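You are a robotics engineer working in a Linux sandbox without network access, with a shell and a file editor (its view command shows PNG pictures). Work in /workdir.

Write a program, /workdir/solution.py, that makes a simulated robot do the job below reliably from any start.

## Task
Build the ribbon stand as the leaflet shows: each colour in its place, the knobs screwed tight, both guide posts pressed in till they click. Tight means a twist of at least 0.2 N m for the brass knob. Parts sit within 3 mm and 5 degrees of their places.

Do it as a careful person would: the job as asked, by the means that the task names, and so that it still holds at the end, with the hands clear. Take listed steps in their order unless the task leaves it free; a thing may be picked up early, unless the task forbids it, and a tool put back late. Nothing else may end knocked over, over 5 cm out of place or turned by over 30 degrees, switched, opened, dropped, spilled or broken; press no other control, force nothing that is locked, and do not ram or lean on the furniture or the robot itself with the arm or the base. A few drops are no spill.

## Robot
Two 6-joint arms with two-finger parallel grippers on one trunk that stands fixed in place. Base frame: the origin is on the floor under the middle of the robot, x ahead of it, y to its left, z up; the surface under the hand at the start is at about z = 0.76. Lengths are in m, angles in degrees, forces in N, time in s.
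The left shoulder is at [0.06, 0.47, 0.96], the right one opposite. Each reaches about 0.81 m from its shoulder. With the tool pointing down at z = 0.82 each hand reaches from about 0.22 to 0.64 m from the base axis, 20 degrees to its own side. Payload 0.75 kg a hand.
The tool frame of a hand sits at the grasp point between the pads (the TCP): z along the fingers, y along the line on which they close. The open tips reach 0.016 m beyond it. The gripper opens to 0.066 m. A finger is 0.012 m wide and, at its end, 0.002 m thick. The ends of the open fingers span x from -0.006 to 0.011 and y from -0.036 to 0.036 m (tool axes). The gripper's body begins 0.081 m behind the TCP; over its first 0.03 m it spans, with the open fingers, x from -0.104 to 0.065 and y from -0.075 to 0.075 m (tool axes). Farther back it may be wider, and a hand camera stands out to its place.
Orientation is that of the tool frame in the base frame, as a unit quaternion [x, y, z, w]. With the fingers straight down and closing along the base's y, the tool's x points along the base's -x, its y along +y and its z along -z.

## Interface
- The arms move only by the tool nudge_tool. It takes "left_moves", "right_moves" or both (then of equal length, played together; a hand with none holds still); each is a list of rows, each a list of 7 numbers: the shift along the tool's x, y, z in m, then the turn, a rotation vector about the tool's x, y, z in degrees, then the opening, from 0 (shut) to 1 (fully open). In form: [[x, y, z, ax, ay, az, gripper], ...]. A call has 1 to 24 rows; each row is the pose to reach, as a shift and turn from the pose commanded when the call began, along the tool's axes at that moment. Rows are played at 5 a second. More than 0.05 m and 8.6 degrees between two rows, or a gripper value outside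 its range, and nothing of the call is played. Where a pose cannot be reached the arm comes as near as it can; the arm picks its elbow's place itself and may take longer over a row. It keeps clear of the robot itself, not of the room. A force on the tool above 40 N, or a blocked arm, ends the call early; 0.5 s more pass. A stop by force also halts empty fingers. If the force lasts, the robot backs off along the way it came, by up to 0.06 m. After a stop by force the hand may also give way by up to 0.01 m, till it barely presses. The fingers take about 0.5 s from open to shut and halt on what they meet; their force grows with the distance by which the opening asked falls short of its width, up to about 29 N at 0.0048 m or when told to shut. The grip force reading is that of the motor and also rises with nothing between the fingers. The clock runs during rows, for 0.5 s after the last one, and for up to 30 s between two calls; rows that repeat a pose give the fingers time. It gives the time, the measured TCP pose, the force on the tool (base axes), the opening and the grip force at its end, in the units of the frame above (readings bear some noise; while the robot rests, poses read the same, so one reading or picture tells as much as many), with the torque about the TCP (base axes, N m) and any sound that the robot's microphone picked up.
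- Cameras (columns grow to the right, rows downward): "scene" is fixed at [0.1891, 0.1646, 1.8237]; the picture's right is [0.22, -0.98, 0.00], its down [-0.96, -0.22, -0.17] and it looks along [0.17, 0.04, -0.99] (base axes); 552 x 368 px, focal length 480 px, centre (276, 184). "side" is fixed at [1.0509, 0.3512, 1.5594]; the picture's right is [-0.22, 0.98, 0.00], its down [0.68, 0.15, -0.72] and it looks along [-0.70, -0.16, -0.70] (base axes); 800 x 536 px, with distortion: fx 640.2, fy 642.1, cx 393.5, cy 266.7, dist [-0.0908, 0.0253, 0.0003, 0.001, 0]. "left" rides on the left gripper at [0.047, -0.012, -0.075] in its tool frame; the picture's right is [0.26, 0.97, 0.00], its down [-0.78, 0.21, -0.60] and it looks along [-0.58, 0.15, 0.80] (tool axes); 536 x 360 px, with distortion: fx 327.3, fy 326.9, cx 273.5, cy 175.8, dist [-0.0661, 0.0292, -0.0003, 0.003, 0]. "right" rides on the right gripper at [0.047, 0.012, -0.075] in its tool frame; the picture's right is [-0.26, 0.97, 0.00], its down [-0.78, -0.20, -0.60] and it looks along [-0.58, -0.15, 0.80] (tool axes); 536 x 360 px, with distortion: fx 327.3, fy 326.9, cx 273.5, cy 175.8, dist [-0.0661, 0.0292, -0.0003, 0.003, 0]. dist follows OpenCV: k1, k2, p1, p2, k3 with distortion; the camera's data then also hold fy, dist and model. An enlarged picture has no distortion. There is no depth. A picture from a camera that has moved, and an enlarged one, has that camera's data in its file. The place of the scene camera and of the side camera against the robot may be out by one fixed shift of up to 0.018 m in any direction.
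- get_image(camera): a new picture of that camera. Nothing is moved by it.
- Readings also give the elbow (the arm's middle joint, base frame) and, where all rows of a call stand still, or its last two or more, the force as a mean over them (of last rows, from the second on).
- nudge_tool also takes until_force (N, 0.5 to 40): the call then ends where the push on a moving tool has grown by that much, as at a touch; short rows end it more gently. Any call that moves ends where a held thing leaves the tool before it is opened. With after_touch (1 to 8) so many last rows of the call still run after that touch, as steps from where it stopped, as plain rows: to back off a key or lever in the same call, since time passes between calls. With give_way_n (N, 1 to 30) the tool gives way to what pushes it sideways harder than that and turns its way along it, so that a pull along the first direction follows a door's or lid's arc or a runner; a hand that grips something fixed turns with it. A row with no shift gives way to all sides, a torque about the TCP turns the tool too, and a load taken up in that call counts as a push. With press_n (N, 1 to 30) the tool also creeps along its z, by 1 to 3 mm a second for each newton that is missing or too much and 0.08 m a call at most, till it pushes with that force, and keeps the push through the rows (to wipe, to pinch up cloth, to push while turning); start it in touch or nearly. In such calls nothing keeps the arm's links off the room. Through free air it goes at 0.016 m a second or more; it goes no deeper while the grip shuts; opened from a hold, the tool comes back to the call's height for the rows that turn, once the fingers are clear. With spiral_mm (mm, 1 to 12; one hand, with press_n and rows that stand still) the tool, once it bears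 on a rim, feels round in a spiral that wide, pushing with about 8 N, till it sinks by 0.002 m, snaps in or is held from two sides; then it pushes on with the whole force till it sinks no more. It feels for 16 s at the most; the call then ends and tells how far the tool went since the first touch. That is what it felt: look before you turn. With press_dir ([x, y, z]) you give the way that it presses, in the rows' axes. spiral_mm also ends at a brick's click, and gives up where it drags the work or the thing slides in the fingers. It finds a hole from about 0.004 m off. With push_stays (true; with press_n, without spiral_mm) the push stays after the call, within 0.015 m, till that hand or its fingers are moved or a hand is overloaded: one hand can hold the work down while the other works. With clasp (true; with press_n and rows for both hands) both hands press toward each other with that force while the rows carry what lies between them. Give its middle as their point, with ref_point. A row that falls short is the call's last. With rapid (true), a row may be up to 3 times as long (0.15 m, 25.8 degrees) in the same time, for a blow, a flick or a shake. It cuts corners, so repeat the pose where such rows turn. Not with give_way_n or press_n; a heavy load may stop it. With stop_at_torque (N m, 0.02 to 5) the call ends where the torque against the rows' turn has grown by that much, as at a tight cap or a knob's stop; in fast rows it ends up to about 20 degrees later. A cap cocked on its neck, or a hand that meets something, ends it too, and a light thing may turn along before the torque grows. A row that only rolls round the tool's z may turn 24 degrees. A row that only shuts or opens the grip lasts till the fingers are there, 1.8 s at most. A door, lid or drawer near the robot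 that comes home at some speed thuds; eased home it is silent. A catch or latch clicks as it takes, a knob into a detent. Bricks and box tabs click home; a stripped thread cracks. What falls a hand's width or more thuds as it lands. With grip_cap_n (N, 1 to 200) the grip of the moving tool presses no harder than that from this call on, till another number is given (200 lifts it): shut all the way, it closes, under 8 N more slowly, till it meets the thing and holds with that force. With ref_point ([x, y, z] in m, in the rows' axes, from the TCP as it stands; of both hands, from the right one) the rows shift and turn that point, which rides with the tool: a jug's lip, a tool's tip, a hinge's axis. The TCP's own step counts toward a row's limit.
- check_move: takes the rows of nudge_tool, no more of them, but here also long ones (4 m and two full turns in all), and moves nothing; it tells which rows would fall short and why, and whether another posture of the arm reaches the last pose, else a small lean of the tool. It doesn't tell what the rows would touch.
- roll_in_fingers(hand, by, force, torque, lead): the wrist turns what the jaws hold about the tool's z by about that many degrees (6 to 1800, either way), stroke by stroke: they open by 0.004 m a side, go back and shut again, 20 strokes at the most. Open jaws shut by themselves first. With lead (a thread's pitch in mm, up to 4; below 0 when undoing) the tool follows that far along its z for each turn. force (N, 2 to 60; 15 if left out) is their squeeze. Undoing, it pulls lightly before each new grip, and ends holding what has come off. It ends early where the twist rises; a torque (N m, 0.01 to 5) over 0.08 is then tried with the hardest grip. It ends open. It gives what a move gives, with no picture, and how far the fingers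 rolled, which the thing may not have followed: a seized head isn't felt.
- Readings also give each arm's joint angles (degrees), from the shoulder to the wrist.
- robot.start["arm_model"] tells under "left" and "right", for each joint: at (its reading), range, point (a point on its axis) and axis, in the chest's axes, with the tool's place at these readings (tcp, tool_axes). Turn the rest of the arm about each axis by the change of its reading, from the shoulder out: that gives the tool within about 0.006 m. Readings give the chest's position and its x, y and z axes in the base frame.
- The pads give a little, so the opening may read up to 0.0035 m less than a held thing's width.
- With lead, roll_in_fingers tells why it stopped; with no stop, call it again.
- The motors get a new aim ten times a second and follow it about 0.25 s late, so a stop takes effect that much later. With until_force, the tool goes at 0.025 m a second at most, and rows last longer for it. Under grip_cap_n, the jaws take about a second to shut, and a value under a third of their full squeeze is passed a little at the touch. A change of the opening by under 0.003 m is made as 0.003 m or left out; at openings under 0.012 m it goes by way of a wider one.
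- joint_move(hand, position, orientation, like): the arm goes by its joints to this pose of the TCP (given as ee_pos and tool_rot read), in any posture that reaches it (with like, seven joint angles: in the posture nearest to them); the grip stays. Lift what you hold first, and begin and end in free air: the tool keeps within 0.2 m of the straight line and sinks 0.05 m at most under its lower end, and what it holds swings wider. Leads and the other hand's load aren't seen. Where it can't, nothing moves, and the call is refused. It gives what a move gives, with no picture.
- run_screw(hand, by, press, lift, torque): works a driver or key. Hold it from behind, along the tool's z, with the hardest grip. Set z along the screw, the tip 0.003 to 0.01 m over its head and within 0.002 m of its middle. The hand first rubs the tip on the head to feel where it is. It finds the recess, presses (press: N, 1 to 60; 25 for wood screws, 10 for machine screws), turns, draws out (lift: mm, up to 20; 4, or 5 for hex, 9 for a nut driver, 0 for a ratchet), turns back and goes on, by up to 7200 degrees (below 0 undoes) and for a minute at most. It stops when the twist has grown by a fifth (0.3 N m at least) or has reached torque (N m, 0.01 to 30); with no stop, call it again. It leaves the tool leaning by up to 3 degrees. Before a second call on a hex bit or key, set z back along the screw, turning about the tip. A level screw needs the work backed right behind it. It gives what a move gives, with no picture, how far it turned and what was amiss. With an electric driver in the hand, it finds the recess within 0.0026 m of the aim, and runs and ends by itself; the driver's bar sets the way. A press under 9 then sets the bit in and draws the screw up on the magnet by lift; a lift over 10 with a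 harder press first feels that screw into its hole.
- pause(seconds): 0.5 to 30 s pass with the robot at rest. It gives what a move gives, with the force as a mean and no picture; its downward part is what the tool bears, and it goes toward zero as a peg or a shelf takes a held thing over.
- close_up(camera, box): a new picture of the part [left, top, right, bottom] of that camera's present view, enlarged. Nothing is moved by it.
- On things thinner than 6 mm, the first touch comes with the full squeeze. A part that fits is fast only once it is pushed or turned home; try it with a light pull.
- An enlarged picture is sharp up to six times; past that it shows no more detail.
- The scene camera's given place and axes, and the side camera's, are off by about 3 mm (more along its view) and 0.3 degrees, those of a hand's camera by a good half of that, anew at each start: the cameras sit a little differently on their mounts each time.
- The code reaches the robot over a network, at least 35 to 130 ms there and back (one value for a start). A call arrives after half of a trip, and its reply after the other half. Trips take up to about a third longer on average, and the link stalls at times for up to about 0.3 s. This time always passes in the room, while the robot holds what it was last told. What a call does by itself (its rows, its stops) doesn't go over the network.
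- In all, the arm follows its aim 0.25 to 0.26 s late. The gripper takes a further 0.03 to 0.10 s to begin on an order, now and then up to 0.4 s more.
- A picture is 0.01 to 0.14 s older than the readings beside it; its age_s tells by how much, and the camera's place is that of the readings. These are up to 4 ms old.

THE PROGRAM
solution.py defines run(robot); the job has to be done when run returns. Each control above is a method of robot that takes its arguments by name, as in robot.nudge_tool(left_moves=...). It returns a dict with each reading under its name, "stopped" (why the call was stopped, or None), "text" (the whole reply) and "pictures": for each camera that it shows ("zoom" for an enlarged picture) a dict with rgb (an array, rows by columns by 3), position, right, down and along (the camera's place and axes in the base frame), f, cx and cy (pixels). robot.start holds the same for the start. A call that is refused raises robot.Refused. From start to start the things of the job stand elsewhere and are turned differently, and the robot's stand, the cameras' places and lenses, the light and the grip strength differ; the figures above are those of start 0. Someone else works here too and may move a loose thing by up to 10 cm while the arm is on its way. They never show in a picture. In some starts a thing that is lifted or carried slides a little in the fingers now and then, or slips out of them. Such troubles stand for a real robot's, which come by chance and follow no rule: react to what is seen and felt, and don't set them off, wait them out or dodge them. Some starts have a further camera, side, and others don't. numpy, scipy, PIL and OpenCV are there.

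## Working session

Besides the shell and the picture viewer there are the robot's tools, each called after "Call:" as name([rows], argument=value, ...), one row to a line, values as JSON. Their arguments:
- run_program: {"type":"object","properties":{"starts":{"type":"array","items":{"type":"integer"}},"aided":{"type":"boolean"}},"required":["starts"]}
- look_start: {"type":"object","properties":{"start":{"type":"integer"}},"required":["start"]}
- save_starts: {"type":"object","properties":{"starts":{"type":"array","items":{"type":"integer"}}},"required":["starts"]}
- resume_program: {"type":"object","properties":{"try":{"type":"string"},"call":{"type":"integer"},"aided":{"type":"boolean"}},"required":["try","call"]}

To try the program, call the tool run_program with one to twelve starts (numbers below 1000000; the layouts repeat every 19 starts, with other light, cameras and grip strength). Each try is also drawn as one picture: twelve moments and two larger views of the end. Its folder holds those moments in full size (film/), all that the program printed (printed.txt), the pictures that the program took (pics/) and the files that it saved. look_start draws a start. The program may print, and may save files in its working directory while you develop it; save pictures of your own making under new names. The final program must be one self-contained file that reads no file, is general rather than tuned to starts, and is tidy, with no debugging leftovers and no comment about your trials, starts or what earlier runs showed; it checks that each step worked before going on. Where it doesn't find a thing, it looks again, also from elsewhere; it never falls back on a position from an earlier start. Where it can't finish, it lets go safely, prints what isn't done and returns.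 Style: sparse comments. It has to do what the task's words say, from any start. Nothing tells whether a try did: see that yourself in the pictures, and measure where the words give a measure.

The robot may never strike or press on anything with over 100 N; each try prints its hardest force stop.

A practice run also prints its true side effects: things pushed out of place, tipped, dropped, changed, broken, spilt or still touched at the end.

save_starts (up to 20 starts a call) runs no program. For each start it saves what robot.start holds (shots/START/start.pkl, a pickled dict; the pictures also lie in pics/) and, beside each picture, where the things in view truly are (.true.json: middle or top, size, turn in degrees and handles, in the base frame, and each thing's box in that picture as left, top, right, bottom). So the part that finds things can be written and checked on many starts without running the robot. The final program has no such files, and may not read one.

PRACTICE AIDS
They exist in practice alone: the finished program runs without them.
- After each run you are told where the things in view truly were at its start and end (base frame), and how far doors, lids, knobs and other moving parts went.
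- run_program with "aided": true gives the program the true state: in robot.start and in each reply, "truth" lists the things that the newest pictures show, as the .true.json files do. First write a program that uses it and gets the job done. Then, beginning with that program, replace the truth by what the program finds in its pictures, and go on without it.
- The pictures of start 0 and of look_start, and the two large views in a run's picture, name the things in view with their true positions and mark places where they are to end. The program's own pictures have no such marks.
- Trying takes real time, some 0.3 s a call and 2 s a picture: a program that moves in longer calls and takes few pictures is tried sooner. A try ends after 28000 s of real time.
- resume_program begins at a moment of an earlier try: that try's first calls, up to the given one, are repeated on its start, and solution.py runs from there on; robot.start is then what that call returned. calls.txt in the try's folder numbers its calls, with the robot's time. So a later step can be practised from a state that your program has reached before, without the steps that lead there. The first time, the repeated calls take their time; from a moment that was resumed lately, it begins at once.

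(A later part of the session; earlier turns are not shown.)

```bash
cd /workdir && cat src/d_find.py src/e_plan.py
```

```text
# ---------------------------------------------------------------- finding things

# Log colour against that of the boards: red over green, blue over green, brightness; and how far each may stray.
MATERIALS = {
    "wood": ((0, 0, -0.1), (0.12, 0.16, 0.45)),
    "dark wood": ((0.1, 0.19, -0.45), (0.24, 0.16, 0.6)),
    "black": ((-0.17, 0.35, -0.95), (0.16, 0.16, 0.75)),
    "steel": ((-0.2, 0.36, 0), (0.14, 0.17, 0.85)),
    "paper": ((-0.15, 0.29, 0.3), (0.09, 0.11, 0.5)),
    "brass": ((0.1, -0.7, -0.1), (0.25, 0.38, 0.8)),
    "red": ((0.9, 0.36, -0.95), (0.35, 0.2, 0.6)),
    "yellow": ((0.05, -0.75, 0.05), (0.2, 0.35, 0.55)),
    "green": ((-0.9, -0.12, -0.35), (0.4, 0.25, 0.6)),
    "white": ((-0.18, 0.33, 0.6), (0.12, 0.14, 0.35)),
    "purple": ((0.18, 0.95, -0.55), (0.18, 0.28, 0.6)),
    "blue": ((-0.55, 0.88, -0.2), (0.28, 0.28, 0.6)),
}
RISER = 0.008
UPRIGHT, LYING, UPSIDE_DOWN = (turn([0, 1, 0], degrees) for degrees in (0, 90, 180))


def log_colour(rgb):
    red, green, blue = np.moveaxis(np.log(rgb + np.float32(4)), -1, 0)
    return np.stack([red - green, blue - green, green], -1)


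def board_colour(picture):
    colours = log_colour(Plan(picture, TABLE, (0.3, 0.55, -0.25, 0.75), 0.003).rgb).reshape(-1, 3)
    middle = np.array([0.2, -0.38, 4.8])
    for width in ((0.25, 0.25, 1), (0.15, 0.15, 0.6), (0.1, 0.1, 0.5)):
        middle = np.median(colours[(np.abs(colours - middle) < width).all(1)], 0)
    return middle


def floor_behind(picture, point, things, table):
    """The height at which the line of sight through a point meets a thing or the table."""
    levels = np.arange(table + 0.115, table, -0.0005)
    way = point - picture.eye
    inside = clearance(picture.eye + np.outer((levels - picture.eye[2]) / way[2], way), things) < 0
    return levels[inside.argmax()] if inside.any() else table


def attitudes(shape, fallen):
    """The ways in which a thing may rest."""
    ways = {POST: [LYING, UPRIGHT, UPSIDE_DOWN], KNOB: [UPRIGHT, UPSIDE_DOWN, LYING, turn([0, 1, 0], 57)],
            BAR: [UPRIGHT, turn([1, 0, 0], 90)]}.get(shape, [UPRIGHT, LYING])
    return ways if fallen else ways[:1]


def resting(shape, R, point):
    """The pose of a shape with its middle above a point and its lowest part at that point's height."""
    return pose(R, point - R @ shape.middle - UP * ((shape.points - shape.middle) @ R[2]).min())


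def grain(image, blur, faint):
    """The direction of an image's steps at each pixel, as the cosine and sine of twice its angle."""
    across, down = (np.atleast_3d(cv2.Scharr(image, cv2.CV_32F, k, 1 - k, scale=1 / 32)) for k in (1, 0))
    parts = np.stack([across ** 2 - down ** 2, 2 * across * down, across ** 2 + down ** 2], -1).sum(2)
    parts = cv2.GaussianBlur(parts, (0, 0), blur)
    return parts[..., :2] / (parts[..., 2:] + faint ** 2)


class Finder:
    """Looks in one picture for patches with the colour and the outline of a thing."""
    STEP = 0.0015

    def __init__(self, picture, reference, table, area=WORK_AREA):
        self.picture, self.table, self.layers = picture, table, {}
        self.plan = Plan(picture, table + 0.015, area, self.STEP)
        self.free = self.plan.valid & (picture.sample(self.plan.pixels, picture.hidden) == 0)
        self.free &= (self.plan.points - picture.eye) @ picture.T[:3, 2] > 0.05
        self.colour = log_colour(self.plan.rgb * np.float32(picture.gain_against(reference))) - board_colour(reference)
        self.grain = grain(np.log(self.plan.rgb + np.float32(20)), 1.2, 0.07)
        before = log_colour(reference.sample(reference.project(self.plan.points))) - board_colour(reference)
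        self.changed = (np.abs(cv2.blur(self.colour - before, (3, 3))) > [0.12, 0.12, 0.2]).any(-1)

    def layer(self, material):
        if material not in self.layers:
            middle, width = MATERIALS[material]
            self.layers[material] = 1 / (1 + (((self.colour - middle) / width) ** 2).sum(-1) ** 3)
            if material == "steel":
                glint = cv2.GaussianBlur(cv2.Laplacian(np.float32(self.colour), -1) ** 2, (0, 0), 1.5).sum(-1)
                self.layers[material] *= glint / (glint + 0.08)
        return np.float32(self.free * self.layers[material])

    def silhouette(self, thing):
        mask = np.zeros(self.free.shape, np.uint8)
        for hull in thing.shape.hulls:
            spots = self.picture.on_level(self.picture.project(apply(thing.T, hull)), self.plan.z)
            pixels = np.int32(16 * (spots[:, :2] - self.plan.origin) / self.STEP)
            cv2.fillConvexPoly(mask, cv2.convexHull(pixels), 1, shift=4)
        return mask

    def unchanged(self, thing):
        """Whether the place of a thing looks as it did in the reference picture."""
        inside = self.silhouette(thing) > 0
        return self.changed[inside].sum() < 0.15 * inside.sum()

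    def without(self, things, changes_only=False):
        """The same search, leaving out the pixels of known things, and those that have not changed if asked."""
        other = copy.copy(self)
        for thing in things:
            other.free = other.free & (cv2.dilate(self.silhouette(thing), np.ones((3, 3))) == 0)
        if changes_only:
            patches = cv2.erode(np.uint8(self.changed & other.free), np.ones((2, 2)))
            other.free = other.free & (cv2.dilate(patches, np.ones((11, 11))) > 0)
        return other

    def cover(self, thing):
        """The share of a thing's silhouette that has its colour."""
        inside = self.silhouette(thing) > 0
        return float(self.layer(KINDS[thing.name][1])[inside].sum() / max(inside.sum(), 1))

    def leaflet(self):
        """The leaflet, by the white strip along its foot."""
        def outline(step):
            x, y = np.meshgrid(*[np.arange(-80, 81) * step] * 2)
            depth = np.where(x < -0.002, 0.002 - x / 4, -x)
            return np.float32(np.where(x > 0.02, 1, np.maximum(depth, np.abs(y) - 0.215)))

        _, spot, degrees = next(self.patches("paper", outline, np.arange(-24, 25, 1.5), 1, 2))
        foot = self.picture.on_level(self.picture.project(spot), self.table) + [0.003, 0, 0]
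        return Thing("leaflet", LEAFLET, pose(turn(UP, degrees) @ turn([0, 1, 0], 30), foot))

    def patches(self, material, outline, turns, count, coarse):
        """The best places and turns for an outline, given as a function from points to distances."""
        step = self.STEP * coarse
        layers = np.dstack([self.layer(material), self.grain * self.free[..., None]])
        layers = cv2.split(np.ascontiguousarray(cv2.blur(layers, (coarse, coarse))[::coarse, ::coarse]))
        distance = outline(step)
        best, best_turn = np.full(layers[0].shape, -1.0), np.zeros(layers[0].shape)
        for degrees in turns:
            matrix = cv2.getRotationMatrix2D([len(distance) // 2] * 2, -float(degrees), 1)
            turned = cv2.warpAffine(distance, matrix, distance.shape, borderMode=cv2.BORDER_REPLICATE)
            inside, rim, around = ((turned > low) & (turned <= high) for low, high in
                                   ((-1, -0.001), (-0.002, 0.002), (0.002, 0.008 + step)))
            kernels = np.dstack([inside / inside.sum() - 0.4 * around / around.sum(),
                                 grain(turned, 0.5, 1e-5) * rim[..., None] / rim.sum()])
            score = sum(cv2.filter2D(layer, -1, kernel, borderType=cv2.BORDER_CONSTANT)
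                        for layer, kernel in zip(layers, cv2.split(np.float32(kernels)))) / 2
            best, best_turn = np.maximum(best, score), np.where(score > best, degrees, best_turn)
        for _ in range(count):
            row, column = np.unravel_index(best.argmax(), best.shape)
            yield best[row, column], self.plan.place(np.array([column, row]) * coarse), best_turn[row, column]
            cv2.circle(best, (int(column), int(row)), int(0.024 * coarse / step), -1, -1)

    def guesses(self, name, R, known, count, fallen):
        shape, material = KINDS[name]
        large = shape.radius > 0.08
        half = np.ptp(shape.points @ R[2]) / 2

        def outline(step):
            span = np.arange(-int(shape.radius / step) - 8, int(shape.radius / step) + 9) * step
            points = np.stack(np.meshgrid(span, span, np.linspace(-0.9, 0.9, 5) * half), -1) @ R + shape.middle
            return np.float32(shape.distance(points).min(2))

        turns = range(0, 180, 4) if large else range(0, 180, 10) if abs(R[2, 2]) < 0.9 else [0]
        floors = [] if shape is BASE else [thing for thing in known if fallen or thing.shape.radius > 0.08]
        for score, spot, degrees in self.patches(material, outline, turns, count, 2 if large else 1):
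            if score > 0.2:
                floor = floor_behind(self.picture, spot, floors, self.table) + RISER * (shape is BAR and not fallen)
                height = shape.blocks[0, 3] if large else half
                spot = self.picture.on_level(self.picture.project(spot), floor + height) - UP * height
                for flip in (0, 180)[:1 + (len(turns) > 1)]:
                    yield resting(shape, turn(UP, degrees + flip) @ R, spot)

    def find(self, name, known, count, fallen=False):
        """Things of a kind with their merits, the most likely first."""
        shape, found = KINDS[name][0], []
        spare = {POST: 4, RING: 2}.get(shape, 1)
        poses = [T for R in attitudes(shape, fallen) for T in self.guesses(name, R, known, count + spare, fallen)]
        if shape is POST:
            poses += [board.T @ pose(None, [x / 1000, y / 1000, 0.009])
                      for board in known if board.shape is SHORT_BOARD for x, y in HOLDERS]
        spread = [3, 3, 2.5, 9, 9, 15 if shape is KNOB else 4]
        if shape.radius > 0.08:
            spread = [3, 3, 4, 5, 5, 1.5] if fallen else [3, 3, 1, 0.1, 0.1, 1.5]
        for T in poses:
            thing = Thing(name, shape, T)
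            thing.T, support = fit(thing, [self.picture], known, spread)
            found.append((np.nan_to_num(support) * self.cover(thing) ** 0.5, thing))
        chosen = []
        for merit, thing in sorted(found, key=lambda item: -item[0]):
            if all(np.linalg.norm(thing.middle - other.middle) > 0.016 for _, other in chosen):
                chosen.append((merit, thing))
        return chosen


KINDS = {"long board": (LONG_BOARD, "wood"), "short board": (SHORT_BOARD, "wood"),
         "base": (BASE, "dark wood"), "top bar": (BAR, "dark wood"),
         **{colour + " reel": (WIDE_REEL, colour) for colour in ("red", "yellow", "green")},
         **{colour + " reel": (NARROW_REEL, colour) for colour in ("white", "purple", "blue")},
         "spacer ring": (RING, "black"), "knob": (KNOB, "brass"), "guide post": (POST, "steel")}


# ---------------------------------------------------------------- planning holds

# A finger's sections (z, x from, x to, thickness) and the boxes of the hand's body, in the tool's frame, in mm.
SECTIONS = np.array([(-81, -25, 25, 35), (-50, -28, 30, 30), (-34, -26, 21, 20), (6, -6, 12.5, 5), (16, -3, 11, 2.5)])
BODY = [((-25, 25), (-75, 75), (-112, -81)), ((-113, -25), (-22, 22), (-135, -95)),
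        ((43, 65), (-24, 24), (-89, -67)), ((-30, 25), (-25, 25), (-230, -112))]
WIDTHS = {RING: 0.036, WIDE_REEL: 0.056, NARROW_REEL: 0.056, BAR: 0.024, KNOB: 0.028, POST: 0.016}


@functools.lru_cache(None)
def hand_points(opening):
    points = []
    for z in np.r_[16:-20:-4, -20:-82:-7.5]:
        low, high, thickness = (np.interp(z, SECTIONS[:, 0], SECTIONS[:, k]) for k in (1, 2, 3))
        points += itertools.product(np.linspace(low, high, 5), np.outer([-1, 1], 500 * opening + np.array(
            [0, thickness])).ravel(), [z])
    for box in BODY:
        points += itertools.product(*(np.linspace(a, b, int((b - a) / 14) + 2) for a, b in box))
    return np.array(points) / 1000


def opening_for(shape):
    return min(WIDTHS[shape] + 0.013, Arm.FULL)


class Hold:
    """A way to hold a thing: the tool's pitch against its axis, and where on that axis the pads lie."""

    def __init__(self, pitch, height, cost=0.0, pad=(3, 0, 9)):
        self.pitch, self.height, self.cost = pitch, height, cost
        R = turn([0, 1, 0], pitch) @ hand_rotation(0)
        self.T = pose(R, (UP * height - R @ pad) / 1000)

    def tool(self, T, spin):
        return T @ pose(turn(UP, spin)) @ self.T


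def holds(shape):
    def standing(pitches, tips, price, **options):
        return [Hold(pitch, tips + extra + 7 * np.cos(np.radians(pitch)) + 8 * abs(np.sin(np.radians(pitch))),
                     (pitch / price) ** 2 + extra / 2, **options) for pitch in pitches for extra in (0, 2.5)]

    if shape is POST:
        return [Hold(0, 53)] + [
            Hold(sense * (90 + lean), 24 if lean > -40 else 36, (lean / 20) ** 2, (3, 0, 9.5 + abs(lean) / 12))
            for sense in (1, -1) for lean in (0, -15, 15, -30, 30, -45)]
    if shape is KNOB:
        return standing([0], 4, 1, pad=(0, 0, 9)) + standing([15, -15, 30, -30], 3, 15) + [Hold(pitch, 15, 4) for pitch in (45, -45, 90, -90, 135, -135)]
    if shape is BAR:
        return standing([0, 10, -10, 20, -20], 0.5, 10)
    return standing([0, 10, -10, 20, -20, 30, -30, 45, -45], 4 if shape is WIDE_REEL else 1.5, 20)


def levelled(thing):
    """The pose of a thing, turned about its axis in the one way that planning counts spins from."""
    T = thing.T
    if thing.shape in (BAR, KNOB) and thing.axis[2] > 0.7:
        return T
    across = unit(np.cross(UP, thing.axis) if abs(thing.axis[2]) < 0.995 else np.cross(thing.axis, [1, 0, 0]))
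    return pose(np.array([np.cross(across, thing.axis), across, thing.axis]).T, T[:3, 3])


def facing(thing, way):
    """The pose of a thing, with its axis turned towards a way if both its ends are alike."""
    if thing.shape in (KNOB, POST) or thing.axis @ way >= 0:
        return thing.T
    return thing.T @ pose(turn([1, 0, 0], 180), 2 * thing.shape.middle)


def cheapest(option):
    return option[0]


def backed(T, distance):
    return T @ pose(None, [0, 0, -distance])


class World:
    """What is known of the things on the table."""

    def __init__(self, table):
        self.table = table
        self.boards, self.fixed, self.loose, self.placed = [], [Thing("platform", PLATFORM, np.eye(4))], [], []
        self.base = None

    @property
    def built(self):
        return [self.base] + [part.at(self.base.T @ part.T) for part in self.placed] if self.base else []

    def parts(self, name):
        return [thing for thing in self.loose if thing.name == name]

    def is_loose(self, thing):
        """Whether a part that was found lies by itself, and not in another thing or on a spindle or hole."""
        local = apply(inverse(self.base.T), thing.middle)[:2] * 1000
        mounted = np.linalg.norm(np.array(SPINDLES + HOLES) - local, axis=1).min() < 5 and thing.axis[2] > 0.95
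        return not mounted and clearance(thing.middle[None], self.loose + self.built)[0] > 0.002

    def things(self, *but):
        return [thing for thing in self.boards + self.fixed + self.built + self.loose if thing not in but]

    def room(self, T, opening, *but):
        """How far the hand in a pose stays from everything; its body counts as thicker than it is."""
        local = hand_points(round(opening, 3))
        points, margin = apply(T, local), np.interp(local[:, 2], [-0.07, 0], [0.007, 0])
        floor = np.minimum(clearance(points, self.boards), points[:, 2] - self.table) + 0.004
        return (np.minimum(clearance(points, self.things(*self.boards, *but)), floor) - margin).min()

    def options(self, arm, thing, hold, rises=(0.02,), spins=None, but=()):
        """The tool's poses for a hold on a thing that the arm reaches, with their costs, the best first."""
        T, found = levelled(thing), []
        for spin in spins or range(0, 360, 180 if thing.shape is BAR else 15):
            tool = hold.tool(T, spin)
            lean = angle(tool[:3, 2], -UP)
            way = [tool, backed(tool, 0.025), *(raised(tool, rise) for rise in rises)]
            stretch = max(arm.stretch(step) for step in way)
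            if lean > 50 or abs(tool[2, 1]) > 0.42 or stretch > 0.99:
                continue
            q = arm.solve(tool)
            if q is None:
                continue
            room = min(self.room(step, opening_for(thing.shape), thing, *but) for step in way[:2])
            if room > -0.0015:
                found.append(((lean / 40) ** 2 + (3 * tool[2, 1]) ** 2 + (max(0.006 - room, 0) / 0.003) ** 2
                              + (max(stretch - 0.94, 0) / 0.02) ** 2 + (abs(q[5]) / 165) ** 8 + (q[3] / 60) ** 2,
                              spin, tool))
        return sorted(found, key=cheapest)

    def free_spots(self, thing):
        """Places between the arms where a thing can be set down flat and clear of the others."""
        radius = np.hypot(*thing.shape.high[:2]) / 1.4 if thing.shape is not POST else 0.03
        rim = np.array([radius * heading(k) for k in range(0, 360, 30)] + [[0, 0, 0]])
        corners = np.vstack([apply(board.T, board.shape.points)[:, :2] for board in self.boards + [self.base]])
        outline = cv2.convexHull(np.float32(corners))
        for x, y in itertools.product(np.arange(0.26, 0.5, 0.015), np.arange(-0.15, 0.2, 0.015)):
            spot = np.array([x, y, self.table + 0.004])
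            if cv2.pointPolygonTest(outline, (x, y), True) < radius - 0.02:
                continue
            inside = clearance(spot + rim * (1 + 0.008 / radius), self.boards) < 0
            if inside.any() != inside.all():
                continue
            spot[2] = self.table + 0.008 * inside.all()
            room = clearance(spot + rim + UP * 0.008, self.things(thing, *self.boards), 0.04).min()
            if room > 0.012:
                yield spot, room
```

```bash
cd /workdir && sed -n 1,400p src/f_job.py
```

```text
# ---------------------------------------------------------------- the job

# Poses (x, y, z, yaw, lean, way of the lean) from which each hand's camera sees the table for the calibration.
VIEWS = {
    "right": [(0.30, -0.25, 0.96, 40, 0, 0), (0.44, -0.22, 0.94, 120, 0, 0), (0.38, -0.10, 0.93, 80, 0, 0),
              (0.47, -0.06, 0.94, 170, 18, 45), (0.32, -0.02, 0.95, 0, 0, 0), (0.42, 0.04, 0.94, -80, 18, 55),
              (0.45, -0.08, 0.95, -110, 0, 0), (0.36, -0.16, 0.97, 60, 20, 0), (0.30, -0.05, 0.94, -30, 15, 120)],
    "left": [(0.36, 0.70, 0.95, -90, 0, 0), (0.44, 0.62, 0.94, -130, 15, 20), (0.30, 0.55, 0.97, 10, 0, 0),
             (0.40, 0.42, 0.94, 95, 0, 0), (0.46, 0.40, 0.95, -80, 20, -90), (0.34, 0.30, 0.99, 20, 0, 0),
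             (0.47, 0.30, 0.94, 130, 0, 0), (0.40, 0.20, 0.94, -100, 0, 0), (0.30, 0.16, 0.95, -20, 10, -50),
             (0.42, 0.06, 0.94, 70, 0, 0), (0.44, -0.02, 0.95, -140, 22, -50), (0.33, 0.02, 0.93, -50, 0, 0),
             (0.36, 0.50, 0.95, 60, 20, 120)]}
STUD_TOP, SPINDLE_TOP, BASE_TOP = 0.0973, 0.0806, 0.022
TIPS, PADS = np.array([0.003, 0, 0.016]), np.array([0, 0, 0.009])


def seats(names, spots, height):
    return [Thing(name, KINDS[name][0], pose(None, np.array([x, y, height]) / 1000)) for name, (x, y) in zip(names, spots)]


# The leaflet's steps, as places in the base's frame.
STEPS = (seats(["spacer ring"] * 3, SPINDLES, 22)
         + seats(["red reel", "yellow reel", "green reel"], SPINDLES, 33)
         + seats(["white reel", "purple reel", "blue reel"], SPINDLES, 62)
         + seats(["top bar"], SPINDLES[1:], 80.6)
         + seats(["knob"] * 3, SPINDLES, 90.6)
         + seats(["guide post"] * 2, HOLES, 11))


class Job:
    def __init__(self, robot):
        self.robot = robot
        self.left, self.right = self.arms = Arm(robot, "left"), Arm(robot, "right")
        self.overhead = Overhead(robot)
        self.world = World(TABLE)
        self.reference = self.finder = self.base_seen_from = None
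        self.held, self.holds, self.parked = dict.fromkeys(self.arms), {}, set()
        self.as_found, self.last_seen, self.failed = [], [], []

    # ------------------------------------------------------------ moving

    def lifted(self, arm, q):
        """The posture with the shoulder raised till the hand and its load pass over the stand."""
        points = hand_points(0.04)[::7]
        if self.held[arm]:
            points = np.vstack([points, apply(self.held[arm].T, self.held[arm].shape.points)])
        for _ in range(60):
            if apply(arm.forward(q), points)[:, 2].min() > self.world.table + 0.135:
                break
            q = q + [0, -0.75, 0, 0, 0.75, 0]
        return q

    def travel(self, arm, T, alone=True):
        goal = arm.solve(T)
        if goal is None:
            raise Trouble("a pose is out of reach")
        if alone:
            self.park(self.left if arm is self.right else self.right)
        self.parked.discard(arm)
        over = [self.lifted(arm, q) for q in np.linspace(arm.q, goal, int(np.abs(goal - arm.q).max() / 8) + 2)]
        path = [*np.linspace(arm.q, over[0], 4)[1:], *over, *np.linspace(over[-1], goal, 4)[1:]]
        arm.follow([q for q, before in zip(path, [arm.q] + path) if np.abs(q - before).max() > 0.01] or [goal])

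    def park(self, arm):
        if arm not in self.parked:
            self.travel(arm, pose(hand_rotation(arm.side * 90), [0.05, arm.side * 0.78, 1.12]), alone=False)
            self.parked.add(arm)

    # ------------------------------------------------------------ seeing

    def tour(self, spin=0, every=1):
        """Pictures of the table from both hands."""
        for arm in (self.right, self.left):
            for *place, yaw, lean, towards in VIEWS[arm.name][::every]:
                T = pose(hand_rotation(yaw + spin, lean, towards), place)
                if arm.solve(T) is not None:
                    self.travel(arm, T)
                    yield arm.look()

    def prepare(self):
        self.park(self.right)
        self.park(self.left)
        pictures = [self.overhead.survey()]
        for spin in (0, 40, -40):
            pictures += self.tour(spin)
            try:
                self.world.table = calibrate(self.arms, self.overhead, pictures)
            except Trouble as trouble:
                print("Taking more pictures, as", trouble)
            else:
                self.reference = pictures[0]
                return self.survey(self.reference)
        raise Trouble("the cameras could not be calibrated")

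    def missing(self, name):
        return (sum(seat.name == name for seat in STEPS if seat not in self.world.placed)
                - sum(thing.name == name for thing in self.world.loose))

    def survey(self, picture=None):
        """Finds the fixtures and the base with the overhead camera, and forgets the parts that may have moved."""
        self.park(self.right)
        self.park(self.left)
        world, finder = self.world, Finder(picture or self.overhead.survey(), self.reference, self.world.table)
        keep("survey", finder.picture)  #dev
        world.fixed[1:] = [finder.leaflet()]
        self.finder = finder = finder.without(world.fixed[1:])
        still = [thing for thing in world.loose if thing in self.as_found and finder.unchanged(thing)]
        self.last_seen += [thing for thing in world.loose if thing not in still]
        world.loose, world.boards, self.base_seen_from = still, [], None
        for name in ("long board", "short board"):
            world.boards += [thing for _, thing in finder.find(name, world.boards, 1)[:1]]
        if not (world.base and self.refit(world.base, finder.picture, [3, 3, 1, 0.1, 0.1, 1.5], 0.5)):
            found = finder.find("base", world.boards, 1)
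            if not found:
                raise Trouble("the base is not found")
            log("  found base", "%.2f" % found[0][0], 1000 * found[0][1].middle)  #dev
            before, world.base = world.base, found[0][1]
            if world.placed and world.base.T[:3, 0] @ before.T[:3, 0] < 0:
                world.base.T = world.base.T @ pose(turn(UP, 180))

    def candidates(self, finder, name, fallen, changes_only=False):
        """What may be loose parts of a kind in a picture; one that may have fallen is also sought on the stand."""
        world = self.world
        known = [part for part in world.built if not fallen or KINDS[part.name][1] == KINDS[name][1]] + world.loose
        found = finder.without(known, changes_only).find(
            name, world.boards + world.built + world.loose, self.missing(name), fallen)
        log("  found", name, [("%.2f" % merit, np.round(1000 * thing.middle).tolist(), "%.2f" % thing.axis[2]) for merit, thing in found[:5]])  #dev
        return [(merit, thing) for merit, thing in found if merit > 0.12][:self.missing(name) + 2]

    def views(self, point):
        """Two pictures of a place from near by, from different sides."""
        options, pictures = [], []
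        for arm, yaw, height in itertools.product(self.arms, range(0, 360, 30), (0.09, 0.13, 0.17)):
            T = pose(hand_rotation(yaw), point + height * (UP - 0.65 * heading(yaw)))
            q = arm.solve(T) if arm.stretch(T) < 0.98 else None
            if q is not None and self.world.room(T, Arm.FULL) > 0.012:
                sight = np.linspace(point, (T @ arm.camera)[:3, 3], 60)[6:]
                if clearance(sight, self.world.things()).min() > 0.003:
                    options.append((20 * height + abs(q[5]) / 180 + (arm is self.right), arm, T))
        for _, arm, T in sorted(options, key=cheapest):
            if all(angle((T @ arm.camera)[:3, 3] - point, picture.eye - point) > 35 for picture in pictures):
                arm.opening = Arm.FULL
                self.travel(arm, T)
                pictures.append(arm.look())
                if len(pictures) == 2:
                    return pictures

    def examine(self, guess, fallen):
        """The parts that two pictures from near by agree on at about a place, the likeliest first."""
        pictures, guesses, found = self.views(guess.middle), [guess], []
        if not pictures:
            return []
        area = np.repeat(guess.middle[:2], 2) + np.array([-1, 1, -1, 1]) * (guess.shape.radius + 0.035)
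        finder = Finder(pictures[0], self.reference, self.world.table, area)
        guesses += [thing for _, thing in self.candidates(finder, guess.name, fallen)] if fallen is not None else []
        others, spin = self.world.things(), 12 if guess.shape is KNOB else 3
        for thing in guesses:
            supports = []
            for picture, spread in zip(pictures * 2, ([4, 4, 3, 5, 5, spin], [2, 2, 2, 3, 3, 3], [0.7] * 6)):
                thing.T, support = fit(thing, [picture], others, spread)
                supports.append(np.nan_to_num(support))
            found.append((np.mean(supports[1:]) * min(1, 0.7 + 2 * finder.cover(thing)), thing))
            note("examined %s %.2f %s %s" % (thing.name, found[-1][0], np.round(supports, 2), np.round(1000 * thing.middle)), pictures[0], thing, thing.T, finder.cover(thing), others)  #dev
        return [thing for merit, thing in sorted(found, key=cheapest, reverse=True) if merit > 0.43]

    def locate(self, name, found, fallen):
        """Adds missing parts to the loose ones, taking a close look at all but the plainest candidates."""
        world = self.world
        for merit, thing in found:
            if self.missing(name) and world.is_loose(thing):
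                options = [thing] if merit > 0.5 and not fallen else self.examine(thing, fallen)
                world.loose += [option for option in options if world.is_loose(option)][:1]

    def take_stock(self, needed):
        """Looks for the missing parts in the latest survey, and for the needed one all over the table."""
        finder, self.finder = self.finder, None
        names = sorted(dict.fromkeys(seat.name for seat in STEPS), key=lambda name: name == needed)
        if finder and not self.as_found:
            for name in dict.fromkeys(seat.name for seat in STEPS):
                self.locate(name, self.candidates(finder, name, False), False)
            self.as_found = list(self.world.loose)
        elif finder:
            for name in names:
                self.locate(name, [(0, thing) for thing in self.last_seen[::-1] if thing.name == name], True)
                for changes_only in (True, False):
                    if self.missing(name):
                        self.locate(name, self.candidates(finder, name, True, changes_only), True)
        self.last_seen = []
        if finder and not self.world.parts(needed):
            for picture in self.tour(60 * len(self.failed)):
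                area = np.repeat(picture.eye[:2], 2) + np.array([-1, 1, -1, 1]) * 0.25
                found = self.candidates(Finder(picture, self.reference, self.world.table, area), needed, True)
                self.locate(needed, [(merit, thing) for merit, thing in found[:1] if merit > 0.28], True)
                if self.world.parts(needed):
                    break
        if not self.world.parts(needed):
            raise Trouble("no %s is found" % needed)

    def in_hand(self, arm):
        return [self.held[arm].at(arm.T @ self.held[arm].T)] if self.held[arm] else []

    def refit(self, thing, picture, spread, least):
        """Moves a thing to where a picture shows it; False if it isn't there, None if its place is hidden."""
        others = self.world.things(thing) + self.in_hand(self.left) + self.in_hand(self.right)
        T, support = fit(thing, [picture], others, spread)
        note("fit " + thing.name, picture, thing, T, support, others)  #dev
        if support >= least:
            thing.T = T
        return None if np.isnan(support) else bool(support >= least)

    def see_base(self, picture, rough=False):
        spreads = [[1.2, 1.2, 0.8, 0.3, 0.3, 0.5], [4, 4, 3, 0.7, 0.7, 1.5]]
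        if all(self.refit(self.world.base, picture, spread, 0.4) is False for spread in spreads[rough:]):
            raise Trouble("the base is not where it was")

    def holding(self, arm):
        return bool(self.held[arm]) and -0.009 < arm.width - WIDTHS[self.held[arm].shape] < 0.004

    def see_held(self, arm, picture, spread=(1.5, 0.3, 1.5, 0.7, 1.5, 1)):
        """Measures how a thing sits in the fingers, where it may have slid."""
        held, = self.in_hand(arm)
        if not self.holding(arm):
            raise Trouble("the %s is not in the fingers" % held.name)
        spin = [0, 0, 0, 0, 0, 10 * (held.shape is KNOB)]
        T, support = fit(held, [picture], [], np.add(spread, spin), arm.T[:3, :3])
        slid, better = fit(held, [picture], [], np.add([4, 1, 4, 2, 12, 2], spin), arm.T[:3, :3])
        if better > np.nan_to_num(support) + 0.06:
            log("    slid", support, better)  #dev
            T, support = slid, better
        note("held " + held.name, picture, held, T, support, [], arm)  #dev
        if not support > 0.4:
            raise Trouble("the %s is not seen in the fingers" % held.name)
        self.held[arm].T = inverse(arm.T) @ T

    def seated(self, seat, found):
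        """The first of these parts that is at a seat, in the base's frame, or None."""
        for part in found:
            part = part.at(inverse(self.world.base.T) @ part.T)
            miss = part.middle - seat.middle
            log("  seat", 1000 * miss, round(angle(part.axis, UP), 1))  #dev
            if np.linalg.norm(miss[:2]) < 0.003 and miss[2] > -0.005:
                return part

    def examine_seat(self, seat):
        return self.seated(seat, self.examine(seat.at(self.world.base.T @ seat.T), None))

    def see_seat(self, seat):
        """The part that the hand has just left at a seat, or None."""
        world, picture = self.world, self.left.look()
        world.placed.append(seat)
        try:
            self.see_base(picture, seat.shape is KNOB)
        finally:
            world.placed.pop()
        self.base_seen_from = self.left.T
        part = seat.at(world.base.T @ seat.T)
        seen = self.refit(part, picture, [0.8, 0.8, 2.5, 2, 2, {KNOB: 15, BAR: 0.5}.get(seat.shape, 1)], 0.45)
        return self.seated(seat, [part] if seen else [])

    # ------------------------------------------------------------ picking up and setting down

    def view_pose(self, arm, tool):
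        for rise in (0.06, 0.045, 0.03, 0.015, 0):
            T = raised(backed(tool, 0.07 - rise), rise) @ pose(None, [0.02, 0, 0])
            if arm.stretch(T) < 0.99:
                break
        return T

    def sight(self, arm, thing, tool):
        """Measures a thing and its neighbours from near by; False if it lies otherwise than planned for."""
        world, planned = self.world, thing.at(thing.T)
        arm.opening = Arm.FULL
        self.travel(arm, self.view_pose(arm, tool))
        picture = arm.look()
        if not self.refit(thing, picture, [4, 4, 2.5, 5, 5, 12 if thing.shape is KNOB else 3], 0.42):
            world.loose.remove(thing)
            raise Trouble("the %s is not where it was seen" % thing.name)
        for other in world.loose:
            if other is not thing and np.linalg.norm(other.middle - thing.middle) < 0.07 + other.shape.radius:
                self.refit(other, picture, [3, 3, 2, 3, 3, 3], 0.6)
        return np.linalg.norm(thing.middle - planned.middle) < 0.015 and angle(thing.axis, planned.axis) < 15

    def pick(self, arm, thing, hold, tool):
        def aim():
            T = levelled(thing)
            spins = np.arange(0, 360, 180 if thing.shape is BAR else 1)
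            return min((hold.tool(T, spin) for spin in spins), key=lambda option: gap(option, tool)[1])

        self.failed.append((thing.middle, tool))
        if not self.sight(arm, thing, tool):
            self.failed.pop()
            return False
        arm.go(backed(aim(), 0.028))
        if not self.refit(thing, arm.look(), [1.5, 1.5, 1.5, 2, 2, 5 if thing.shape is KNOB else 2], 0.4):
            raise Trouble("the %s is not where it was seen" % thing.name)
        tool, tips = aim(), np.array([0, 0, 0.012])
        arm.opening = opening_for(thing.shape)
        arm.go(backed(tool, 0.02))
        arm.settle(backed(tool, (apply(tool, tips) - apply(arm.T, tips))[2] / tool[2, 2]), tips, 0.0015)
        if arm.land(tool, tips, tolerance=0.0009) > 0.005:
            raise Trouble("the fingers do not get down round the %s" % thing.name)
        arm.grip(0)
        log("  gripped", arm.width, arm.reply[arm.name + "_grip_force"], 1000 * apply(inverse(tool), arm.T[:3, 3]))  #dev
        self.world.loose.remove(thing)
        self.held[arm], self.holds[arm] = thing.at(inverse(arm.T) @ thing.T), hold
        self.held[arm].T[1, 3] -= self.held[arm].middle[1]
        arm.go(raised(arm.T, 0.02), 0.007)
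        self.see_held(arm, arm.look(), (2, 1, 2, 1, 1.5, 2))
        self.failed.pop()
        return True

    def tool_over(self, arm, T, like):
        """The tool's pose that puts the held thing at T, turned about its axis much as in another pose."""
        back = inverse(self.held[arm].T)
        spins = np.arange(0, 360, 180 if self.held[arm].shape is BAR else 1)
        return min((T @ pose(turn(UP, spin)) @ back for spin in spins), key=lambda option: gap(option, like)[1])

    def release(self, arm, rise):
        thing, = self.in_hand(arm)
        arm.grip(opening_for(thing.shape))
        self.held[arm] = None
        arm.rise(rise)
        return thing

    def set_down(self, arm, T, tool):
        self.travel(arm, raised(self.tool_over(arm, T, tool), 0.02))
        self.see_held(arm, arm.look())
        arm.land(self.tool_over(arm, T, tool), self.held[arm].middle, 0.001, tolerance=0.003, twist=5)
        thing = self.release(arm, 0.02)
        thing.T = facing(thing, T[:3, 2])
        self.world.loose.append(thing)
        self.refit(thing, arm.look(), [2, 2, 2, 3, 3, 5], 0.5)

    def put_away(self, arm):
        """Sets the held thing down at a free spot."""
        thing, world = self.held[arm], self.world
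        turns = [turn(UP, yaw) @ turn([0, 1, 0], tilt) for tilt in (0, 90, 45) for yaw in range(0, 360, 45)]
        spots = sorted(world.free_spots(thing), key=lambda spot: -spot[1])[:12]
        for R, (spot, _) in itertools.product(turns, spots):
            there = thing.at(resting(thing.shape, R, spot))
            for cost, _, tool in world.options(arm, there, self.holds[arm])[:1]:
                if cost < 6:
                    self.travel(arm, raised(self.tool_over(arm, there.T, tool), 0.01))
                    arm.sink(thing.middle, there.middle[2])
                    return world.loose.append(self.release(arm, 0.03))
        raise Trouble("no place to set the %s down" % thing.name)

    # ------------------------------------------------------------ planning

    def takes(self, arm, thing, wanted):
        """The ways for an arm to take a thing, as cost, hold and tool's pose; those that failed count as worse."""
        found = []
        for hold in wanted:
            options = [(hold.cost + cost + 3 * sum(
                np.linalg.norm(place - thing.middle) < 0.02 and gap(tool, tried)[1] < 20 for place, tried in self.failed),
                hold, tool) for cost, _, tool in self.world.options(arm, thing, hold)]
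            found += sorted(options, key=cheapest)[:1]
        return sorted(found, key=cheapest)

    def seat_options(self, seat, hold):
        world = self.world
        part = seat.at(world.base.T @ seat.T)
        rise = STUD_TOP + 0.007 - seat.T[2, 3] if seat.shape is not POST else 0.025
        options = world.options(self.left, part, hold, [rise])
        along = world.base.T[:3, 0]
        return sorted(((cost + 2 * (tool[:3, 1] @ along) ** 2
                        + (0.3 * gap(tool, self.base_seen_from)[1] / 90 if self.base_seen_from is not None else 0), tool)
                       for cost, _, tool in options), key=cheapest)

    def seat_pose(self, seat):
        """A pose of the tool at a seat, for when no hold is chosen yet."""
        for hold in sorted(holds(seat.shape), key=lambda hold: hold.cost):
            for _, tool in self.seat_options(seat, hold)[:1]:
                return tool
        raise Trouble("the place of the %s is out of reach" % seat.name)

    def direct(self, thing, seat):
        """The best way for the left hand to take a thing straight to its seat: cost, hold, both poses; or None."""
        best = (20,)
        for hold in sorted(holds(thing.shape), key=lambda hold: hold.cost):
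            if hold.cost < best[0] and (hold.pitch == 0 or thing.shape not in (KNOB, POST)):
                for cost, _, take in self.takes(self.left, thing, [hold]):
                    if cost < best[0]:
                        for extra, put in self.seat_options(seat, hold)[:1]:
                            best = min(best, (cost + extra, cost, hold, take, put), key=cheapest)
        return best[1:]

    def relay(self, thing, taker, goals):
        """Moves a thing to where a hand takes it well. A goal is a tilt for it and the holds wanted then."""
        world, best = self.world, (np.inf,)
        giver = self.left if taker is self.right else self.right
        takes = sorted(((cost, arm, hold, tool) for arm in self.arms
                        for cost, hold, tool in self.takes(arm, thing, holds(thing.shape))), key=cheapest)
        spots = sorted(world.free_spots(thing), key=lambda spot: max(
            np.linalg.norm((spot[0] - taker.shoulder)[:2]), 0.53) + 0.5 * max(
            np.linalg.norm((spot[0] - giver.shoulder)[:2]), 0.55) - spot[1])
        for R, wanted in goals:
            turns = [turn(UP, yaw) @ R for yaw in range(0, 360, 45 if R is LYING or thing.shape is BAR else 360)]
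```

```bash
cd /workdir && sed -n 400,760p src/f_job.py
```

```text
            turns = [turn(UP, yaw) @ R for yaw in range(0, 360, 45 if R is LYING or thing.shape is BAR else 360)]
            for cost, arm, hold, tool in takes[:8]:
                for (rank, (spot, _)), turned in itertools.product(enumerate(spots[:8]), turns):
                    if cost + 0.1 * rank < best[0] - 0.3:
                        there = thing.at(resting(thing.shape, turned, spot))
                        for extra, _, put in world.options(arm, there, hold, but=[thing])[:1]:
                            again = min([next_hold.cost + option[0] for next_hold in wanted for option
                                         in world.options(taker, there, next_hold, but=[thing])], default=np.inf)
                            if cost + 0.1 * rank + extra + again < best[0]:
                                best = (cost + 0.1 * rank + extra + again, arm, hold, tool, there.T, put)
            if len(best) > 1:
                _, arm, hold, tool, T, put = best
                log("  relay", arm.name, hold.pitch, round(best[0], 1), T[:3, 3] * 1000, T[:3, 2])  #dev
                if self.pick(arm, thing, hold, tool):
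                    self.set_down(arm, T, put)
                return True
        return False

    def meeting(self, hold):
        """Where the hands meet with a post that the right one has in this hold: the post's pose and both tools'."""
        best, cap = (np.inf,), holds(POST)[0]
        points = hand_points(0.03)
        body = points[points[:, 2] < -0.04]
        for y, tilt, towards, spin in itertools.product((0, -0.06), (38, 52), (75, 100, 125), range(0, 360, 15)):
            T = pose(turn(heading(towards + 90), tilt), [0.34, y, 0.9])
            right = hold.tool(T, spin)
            q = self.right.solve(right) if angle(right[:3, 2], -UP) < 72 else None
            if q is None or q[4] < 15 or self.right.solve(backed(right, 0.05), q) is None:
                continue
            tree = cKDTree(apply(right, points))
            for left in (cap.tool(T, spin) for spin in range(0, 360, 30)):
                p = self.left.solve(left)
                if p is not None:
                    room = tree.query(apply(left, np.vstack([body, body + [0.025, 0, -0.04]])))[0].min()
                    cost = (0.03 / room) ** 4 + sum((joints[5] / 165) ** 8 + (joints[3] / 60) ** 2 + (45 / joints[2]) ** 4
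                                                    for joints in (p, q))
                    best = min(best, (cost, T, right, left), key=cheapest)
        return best

    def hand_over(self):
        """Passes the post that the right hand has by its shaft to the left one, cap first."""
        left, right = self.arms
        _, T, offer, take = self.meeting(self.holds[right])
        self.travel(right, self.tool_over(right, T, offer))
        self.see_held(right, right.look())
        post, = self.in_hand(right)
        left.opening = 0.04
        self.travel(left, take @ pose(None, [0.025, 0, -0.04]), alone=False)
        cap, tips = holds(POST)[0], np.array([0, 0, 0.012])
        for distance, spread in ((0.021, [3, 3, 3, 1.5, 1.5, 1.5]), (0.012, [1.5, 1.5, 1.5, 1, 1, 1])):
            picture = left.look()
            right.read(left.reply)
            picture.other_hands = [(right.T, right.width)]
            T, support = fit(post, [picture], [], spread)
            note("offered post", picture, post, T, support, [])  #dev
            if not support > 0.4 or not self.holding(right):
                raise Trouble("the guide post is not seen in the right hand")
            post.T = T
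            take = min((cap.tool(T, spin) for spin in range(360)), key=lambda option: gap(option, take)[1])
            left.opening = 0.032
            left.go(backed(take, distance), 0.01)
        left.land(take, tips, tolerance=0.0008)
        left.grip(0)
        log("  gripped", left.width, 1000 * apply(inverse(take), left.T[:3, 3]))  #dev
        if left.width < 0.0125:
            raise Trouble("the left hand missed the guide post's cap")
        self.held[left], self.holds[left] = post.at(inverse(left.T) @ post.T), cap
        right.grip(0.034)
        self.held[right] = None
        right.back_off(0.07)
        self.park(right)
        self.see_held(left, left.look(), (2, 1, 2, 2, 4, 1))

    def inspect_base(self, seat, put):
        """Measures the base with the empty hand, from much the posture that a part goes on in."""
        seen = self.base_seen_from
        tool = self.view_pose(self.left, raised(put, max(SPINDLE_TOP - 0.03 - seat.T[2, 3], -0.02)
                                                if seat.shape is not POST else -0.04))
        if seen is None or gap(seen, tool)[1] > 12 or gap(seen, tool)[0] > 0.13:
            self.left.opening = Arm.FULL
            self.travel(self.left, tool)
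            self.see_base(self.left.look(), rough=True)
            self.base_seen_from = self.left.T

    def fetch(self, seat):
        """Gets the part for a seat into the left hand; returns the tool's pose for seating it."""
        world, left, right = self.world, self.left, self.right
        self.take_stock(seat.name)
        for _ in range(6):
            thing = min(world.parts(seat.name), key=lambda thing: (
                thing.middle[2] < world.table + BASE_TOP or clearance(thing.middle[None], [world.base], 0.04)[0] > 0.03,
                np.linalg.norm(thing.middle - left.shoulder)))
            thing.T = facing(thing, unit(left.shoulder - thing.middle) + UP)
            cost, hold, take, put = self.direct(thing, seat) or (np.inf, None, None, None)
            log("  plan", hold and hold.pitch, round(cost, 1))  #dev
            if not hold or (cost > 4 and any(way[0] + 3 < cost for way in self.takes(right, thing, holds(seat.shape)))):
                if seat.shape is POST:
                    by_shaft = [hold for hold in holds(POST) if abs(hold.pitch) >= 90]
                    ways = [way for way in self.takes(right, thing, by_shaft) if way[0] < 8]
                    if ways:
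                        put = self.seat_pose(seat)
                        self.inspect_base(seat, put)
                        log("  handover", ways[0][1].pitch, round(ways[0][0], 1))  #dev
                        if self.pick(right, thing, *ways[0][1:]):
                            self.hand_over()
                            return put
                        continue
                    taker, goals = right, [(LYING, [hold for hold in by_shaft if hold.cost == 0])]
                else:
                    slanted = [hold for hold in holds(seat.shape) if abs(hold.pitch) == 45]
                    taker, goals = left, [(UPRIGHT, holds(seat.shape)[:1]), (LYING, slanted)]
                if self.relay(thing, taker, goals):
                    continue
            if not hold:
                break
            self.inspect_base(seat, put)
            if self.pick(left, thing, hold, take):
                return put
        raise Trouble("there is no way to take the %s" % seat.name)

    # ------------------------------------------------------------ building

    def enter(self, seat, put, mouth, depth, needed):
        """Lines the held part up and lowers it past a mouth's height; tries again where it lands on the rim."""
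        arm, world = self.left, self.world
        clear = BASE_TOP + 0.018 if seat.shape is POST else STUD_TOP + 0.011
        for attempt in range(4):
            if attempt:
                arm.rise(clear - mouth)
            else:
                self.travel(arm, self.over_seat(seat, put, clear))
            picture = arm.look()
            self.see_held(arm, picture)
            self.see_base(picture)
            aside = 0.0012 * heading(120 * attempt) * (attempt > 0)
            above = arm.land(shifted(self.over_seat(seat, put, mouth), aside), self.held[arm].T[:3, 3], depth,
                             twist=0.2 if seat.shape is BAR else 2)
            log("  entered %.1f" % (1000 * above), 1000 * apply(inverse(world.base.T @ seat.T), self.in_hand(arm)[0].T[:3, 3]))  #dev
            if above < -needed:
                return
        raise Trouble("the %s does not go in" % seat.name)

    def over_seat(self, seat, put, height):
        return self.tool_over(self.left, self.world.base.T @ raised(seat.T, height - seat.T[2, 3]), put)

    def thread(self, seat, put):
        """Lowers the held ring, reel or bar over its spindle onto its seat."""
        arm, level = self.left, seat.T[2, 3]
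        mouth = STUD_TOP if seat.shape is BAR else SPINDLE_TOP
        self.enter(seat, put, mouth, 0.006, 0.003)
        foot = self.held[arm].T[:3, 3]
        for height in np.linspace(mouth - 0.006, level + 0.004, int((mouth - level) / 0.025) + 2)[1:]:
            miss = arm.carry(foot, apply(self.over_seat(seat, put, height), foot))
            log("    lowered", 1000 * miss)  #dev
            if miss[2] > 0.008:
                break
        arm.sink(foot, apply(self.over_seat(seat, put, level), foot)[2])
        self.release(arm, max(STUD_TOP + 0.01 - level, 0.035))

    def regrip(self, seat):
        """Shuts the fingers on the knob that sits on its stud."""
        arm = self.left
        place = apply(self.world.base.T @ seat.T, UP * 0.0135)
        if abs(apply(arm.T, PADS)[2] - place[2]) > 0.0035:
            arm.land(shifted(arm.T, place - apply(arm.T, PADS)), PADS, tolerance=0.002)
        shift = (place - apply(arm.T, PADS)) * [1, 1, 0]
        log("    regrip", 1000 * (place - apply(arm.T, PADS)))  #dev
        arm.settle(shifted(arm.T, shift), PADS, 0.001)
        arm.grip(0)
        if abs(arm.width - WIDTHS[KNOB]) > 0.005:
            raise Trouble("the knob is not on its stud")

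    def stroke(self):
        """Turns the knob as far as the wrist goes, leaning on it so that the base stays; returns the most twist met."""
        arm, most = self.left, 0
        arm.push(PADS, 8)
        while arm.rolled < 160:
            if arm.roll(min(165 - arm.rolled, 140), 6, stop_at_torque=0.12):
                arm.push(PADS, 12)
                for _ in range(min(8, int((170 - arm.rolled) / 2))):
                    arm.roll(2)
                    most = max(most, arm.twist)
                    log("    tighten j6 %.1f lag %.2f twist %.2f w %.1f" % (arm.rolled, (arm.reading - arm.command)[5], arm.twist, 1000 * arm.width), arm.force)  #dev
                    if most > 0.42:
                        break
                break
        log("    stroke twist %.2f w %.1f" % (arm.twist, 1000 * arm.width), arm.force)  #dev
        return most

    def screw(self, seat, put):
        """Turns the knob on its stud down tight, stroke by stroke."""
        arm = self.left
        if not self.held[arm]:
            arm.opening = 0.04
            self.travel(arm, raised(put, 0.03))
            self.regrip(seat)
        self.held[arm] = None
        arm.relax()
        enough = 0.38
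        for _ in range(16):
            twist = self.stroke()
            arm.grip(0.04)
            if twist > enough:
                arm.rise(0.03)
                arm.synchronise()
                self.travel(arm, raised(put, 0.035))
                return
            enough = max(enough - 0.04 * (twist > 0), 0.3)
            arm.roll(-165 - arm.rolled)
            self.regrip(seat)
        raise Trouble("the knob does not come tight")

    def press(self, post, put):
        """Presses on the cap of the post that stands in its hole, with the shut fingertips."""
        arm = self.left
        top = apply(self.world.base.T @ post.T, UP * POST.high[2])
        if gap(arm.T, raised(put, 0.03))[0] > 0.015:
            self.travel(arm, raised(put, 0.03))
        arm.grip(0.003)
        arm.land(shifted(arm.T, top - apply(arm.T, TIPS)), TIPS, 0.002, tolerance=0.001)
        arm.push(TIPS, 34)
        arm.relax()
        arm.opening = opening_for(POST)
        arm.rise(0.02)

    def step(self, seat, again):
        """Brings one part into its seat, going on from what an earlier attempt has left there."""
        arm, part = self.left, None
        log("STEP", seat.name, again)  #dev
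        snapshot(self, "step", seat, again)  #dev
        if again:
            put = self.seat_pose(seat)
            self.inspect_base(seat, put)
            part = self.examine_seat(seat)
        if part is None:
            put = self.fetch(seat)
            snapshot(self, "fetched", seat, put)  #dev
        if seat.shape is KNOB:
            if part is None:
                self.enter(seat, put, STUD_TOP, 0.005, 0.0003)
            self.screw(seat, put)
            part = self.see_seat(seat)
        elif seat.shape is POST:
            if part is None:
                self.enter(seat, put, BASE_TOP, 0.0105, 0.005)
                self.release(arm, 0.03)
                part = self.see_seat(seat)
            arm.sounds = ""
            if part:
                self.press(part, put)
                part = self.see_seat(seat)
            if part and not arm.clicked and part.T[2, 3] > seat.T[2, 3] + 0.0007:
                raise Trouble("the guide post has not clicked in")
        elif part is None:
            self.thread(seat, put)
            part = self.see_seat(seat)
        if part is None or abs(part.middle[2] - seat.middle[2]) > 0.0035 or angle(part.axis, UP) > 5:
            raise Trouble("the %s is not in its place" % seat.name)
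        self.world.placed.append(seat)
        self.failed = []

    def let_go(self):
        """Sets down what the hands hold and takes them clear."""
        for arm in self.arms:
            arm.wait()
            if not self.holding(arm):
                self.held[arm] = None
                if arm not in self.parked:
                    arm.grip(arm.width + 0.012)
                    arm.back_off(0.03)
        for arm in sorted(self.arms, key=self.holding):
            if arm not in self.parked:
                foot = (self.in_hand(arm)[0].T if self.held[arm] else arm.T @ pose(None, TIPS))[2, 3]
                arm.rise(max(self.world.table + STUD_TOP + 0.015 - foot, 0.01))
            if self.held[arm]:
                self.put_away(arm)
            self.park(arm)

    def draw_near(self):
        """Slides the base a little towards the left arm, where that would have to work stretched out."""
        arm, base, world = self.left, self.world.base, self.world
        tools = [raised(holds(seat.shape)[0].tool(base.T @ seat.T, 0), 0.015) for seat in STEPS[-5:]]
        outline = apply(base.T, BASE.lines[0][BASE.lines[0][:, 2] < 0.001] + UP * 0.004)

        def cost(shift):
            way = outline + np.linspace(0, 1, 6)[1:, None, None] * shift
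            if shift.any() and (clearance(way, world.things(base)) < np.minimum(
                    clearance(outline, world.things(base)) - 0.0005, 0.008)).any():
                return np.inf
            return max(0.945, *(arm.stretch(shifted(tool, shift)) for tool in tools)) + 0.012 * shift.any() + 0.1 * np.linalg.norm(shift)

        shift = min((length * heading(way) for length in (0, 0.015, 0.025, 0.035) for way in range(0, 360, 15)), key=cost)
        if not shift.any():
            return
        log("  draw near", 1000 * shift, cost(shift), cost(0 * shift))  #dev
        spindle = apply(base.T, np.array([*SPINDLES[1], 62]) / 1000)
        tool = min((pose(hand_rotation(bearing(shift) + side), spindle) for side in (-90, 90)),
                   key=lambda tool: abs(wrap(bearing(-tool[:3, 0]) - bearing(spindle - arm.shoulder))))
        arm.opening = 0.04
        self.travel(arm, raised(tool, 0.06))
        arm.go(tool, 0.01)
        arm.grip(0.022)
        arm.go(shifted(tool, shift + 0.003 * unit(shift)), 0.003)
        arm.grip(0.04)
        arm.rise(0.06)
        base.T = shifted(base.T, shift)
        self.survey()

    def build(self):
        self.prepare()
        for seat in STEPS:
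            for attempt in range(8):
                try:
                    if attempt:
                        self.let_go()
                        self.survey()
                    if not self.as_found:
                        self.take_stock(seat.name)
                        self.draw_near()
                    self.step(seat, attempt > 0)
                    break
                except (Trouble, self.robot.Refused) as trouble:
                    print("Trying again, as", trouble)
                    log("TROUBLE", trouble)  #dev
            else:
                raise Trouble("the %s could not be fitted" % seat.name)


def run(robot):
    robot = Counted(robot)  #dev
    job = Job(robot)
    try:
        job.build()
        print("The ribbon stand is built.")
    except (Trouble, robot.Refused) as trouble:
        print("Stopped, as %s. Not done: %s." % (trouble, ", ".join(
            seat.name for seat in STEPS if seat not in job.world.placed)))
    except Exception:  #dev
        log(traceback.format_exc()); print("CRASH")  #dev
    try:
        job.let_go()
    except (Trouble, robot.Refused) as trouble:
        print("The hands are not clear, as", trouble)
    finish()  #dev
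```

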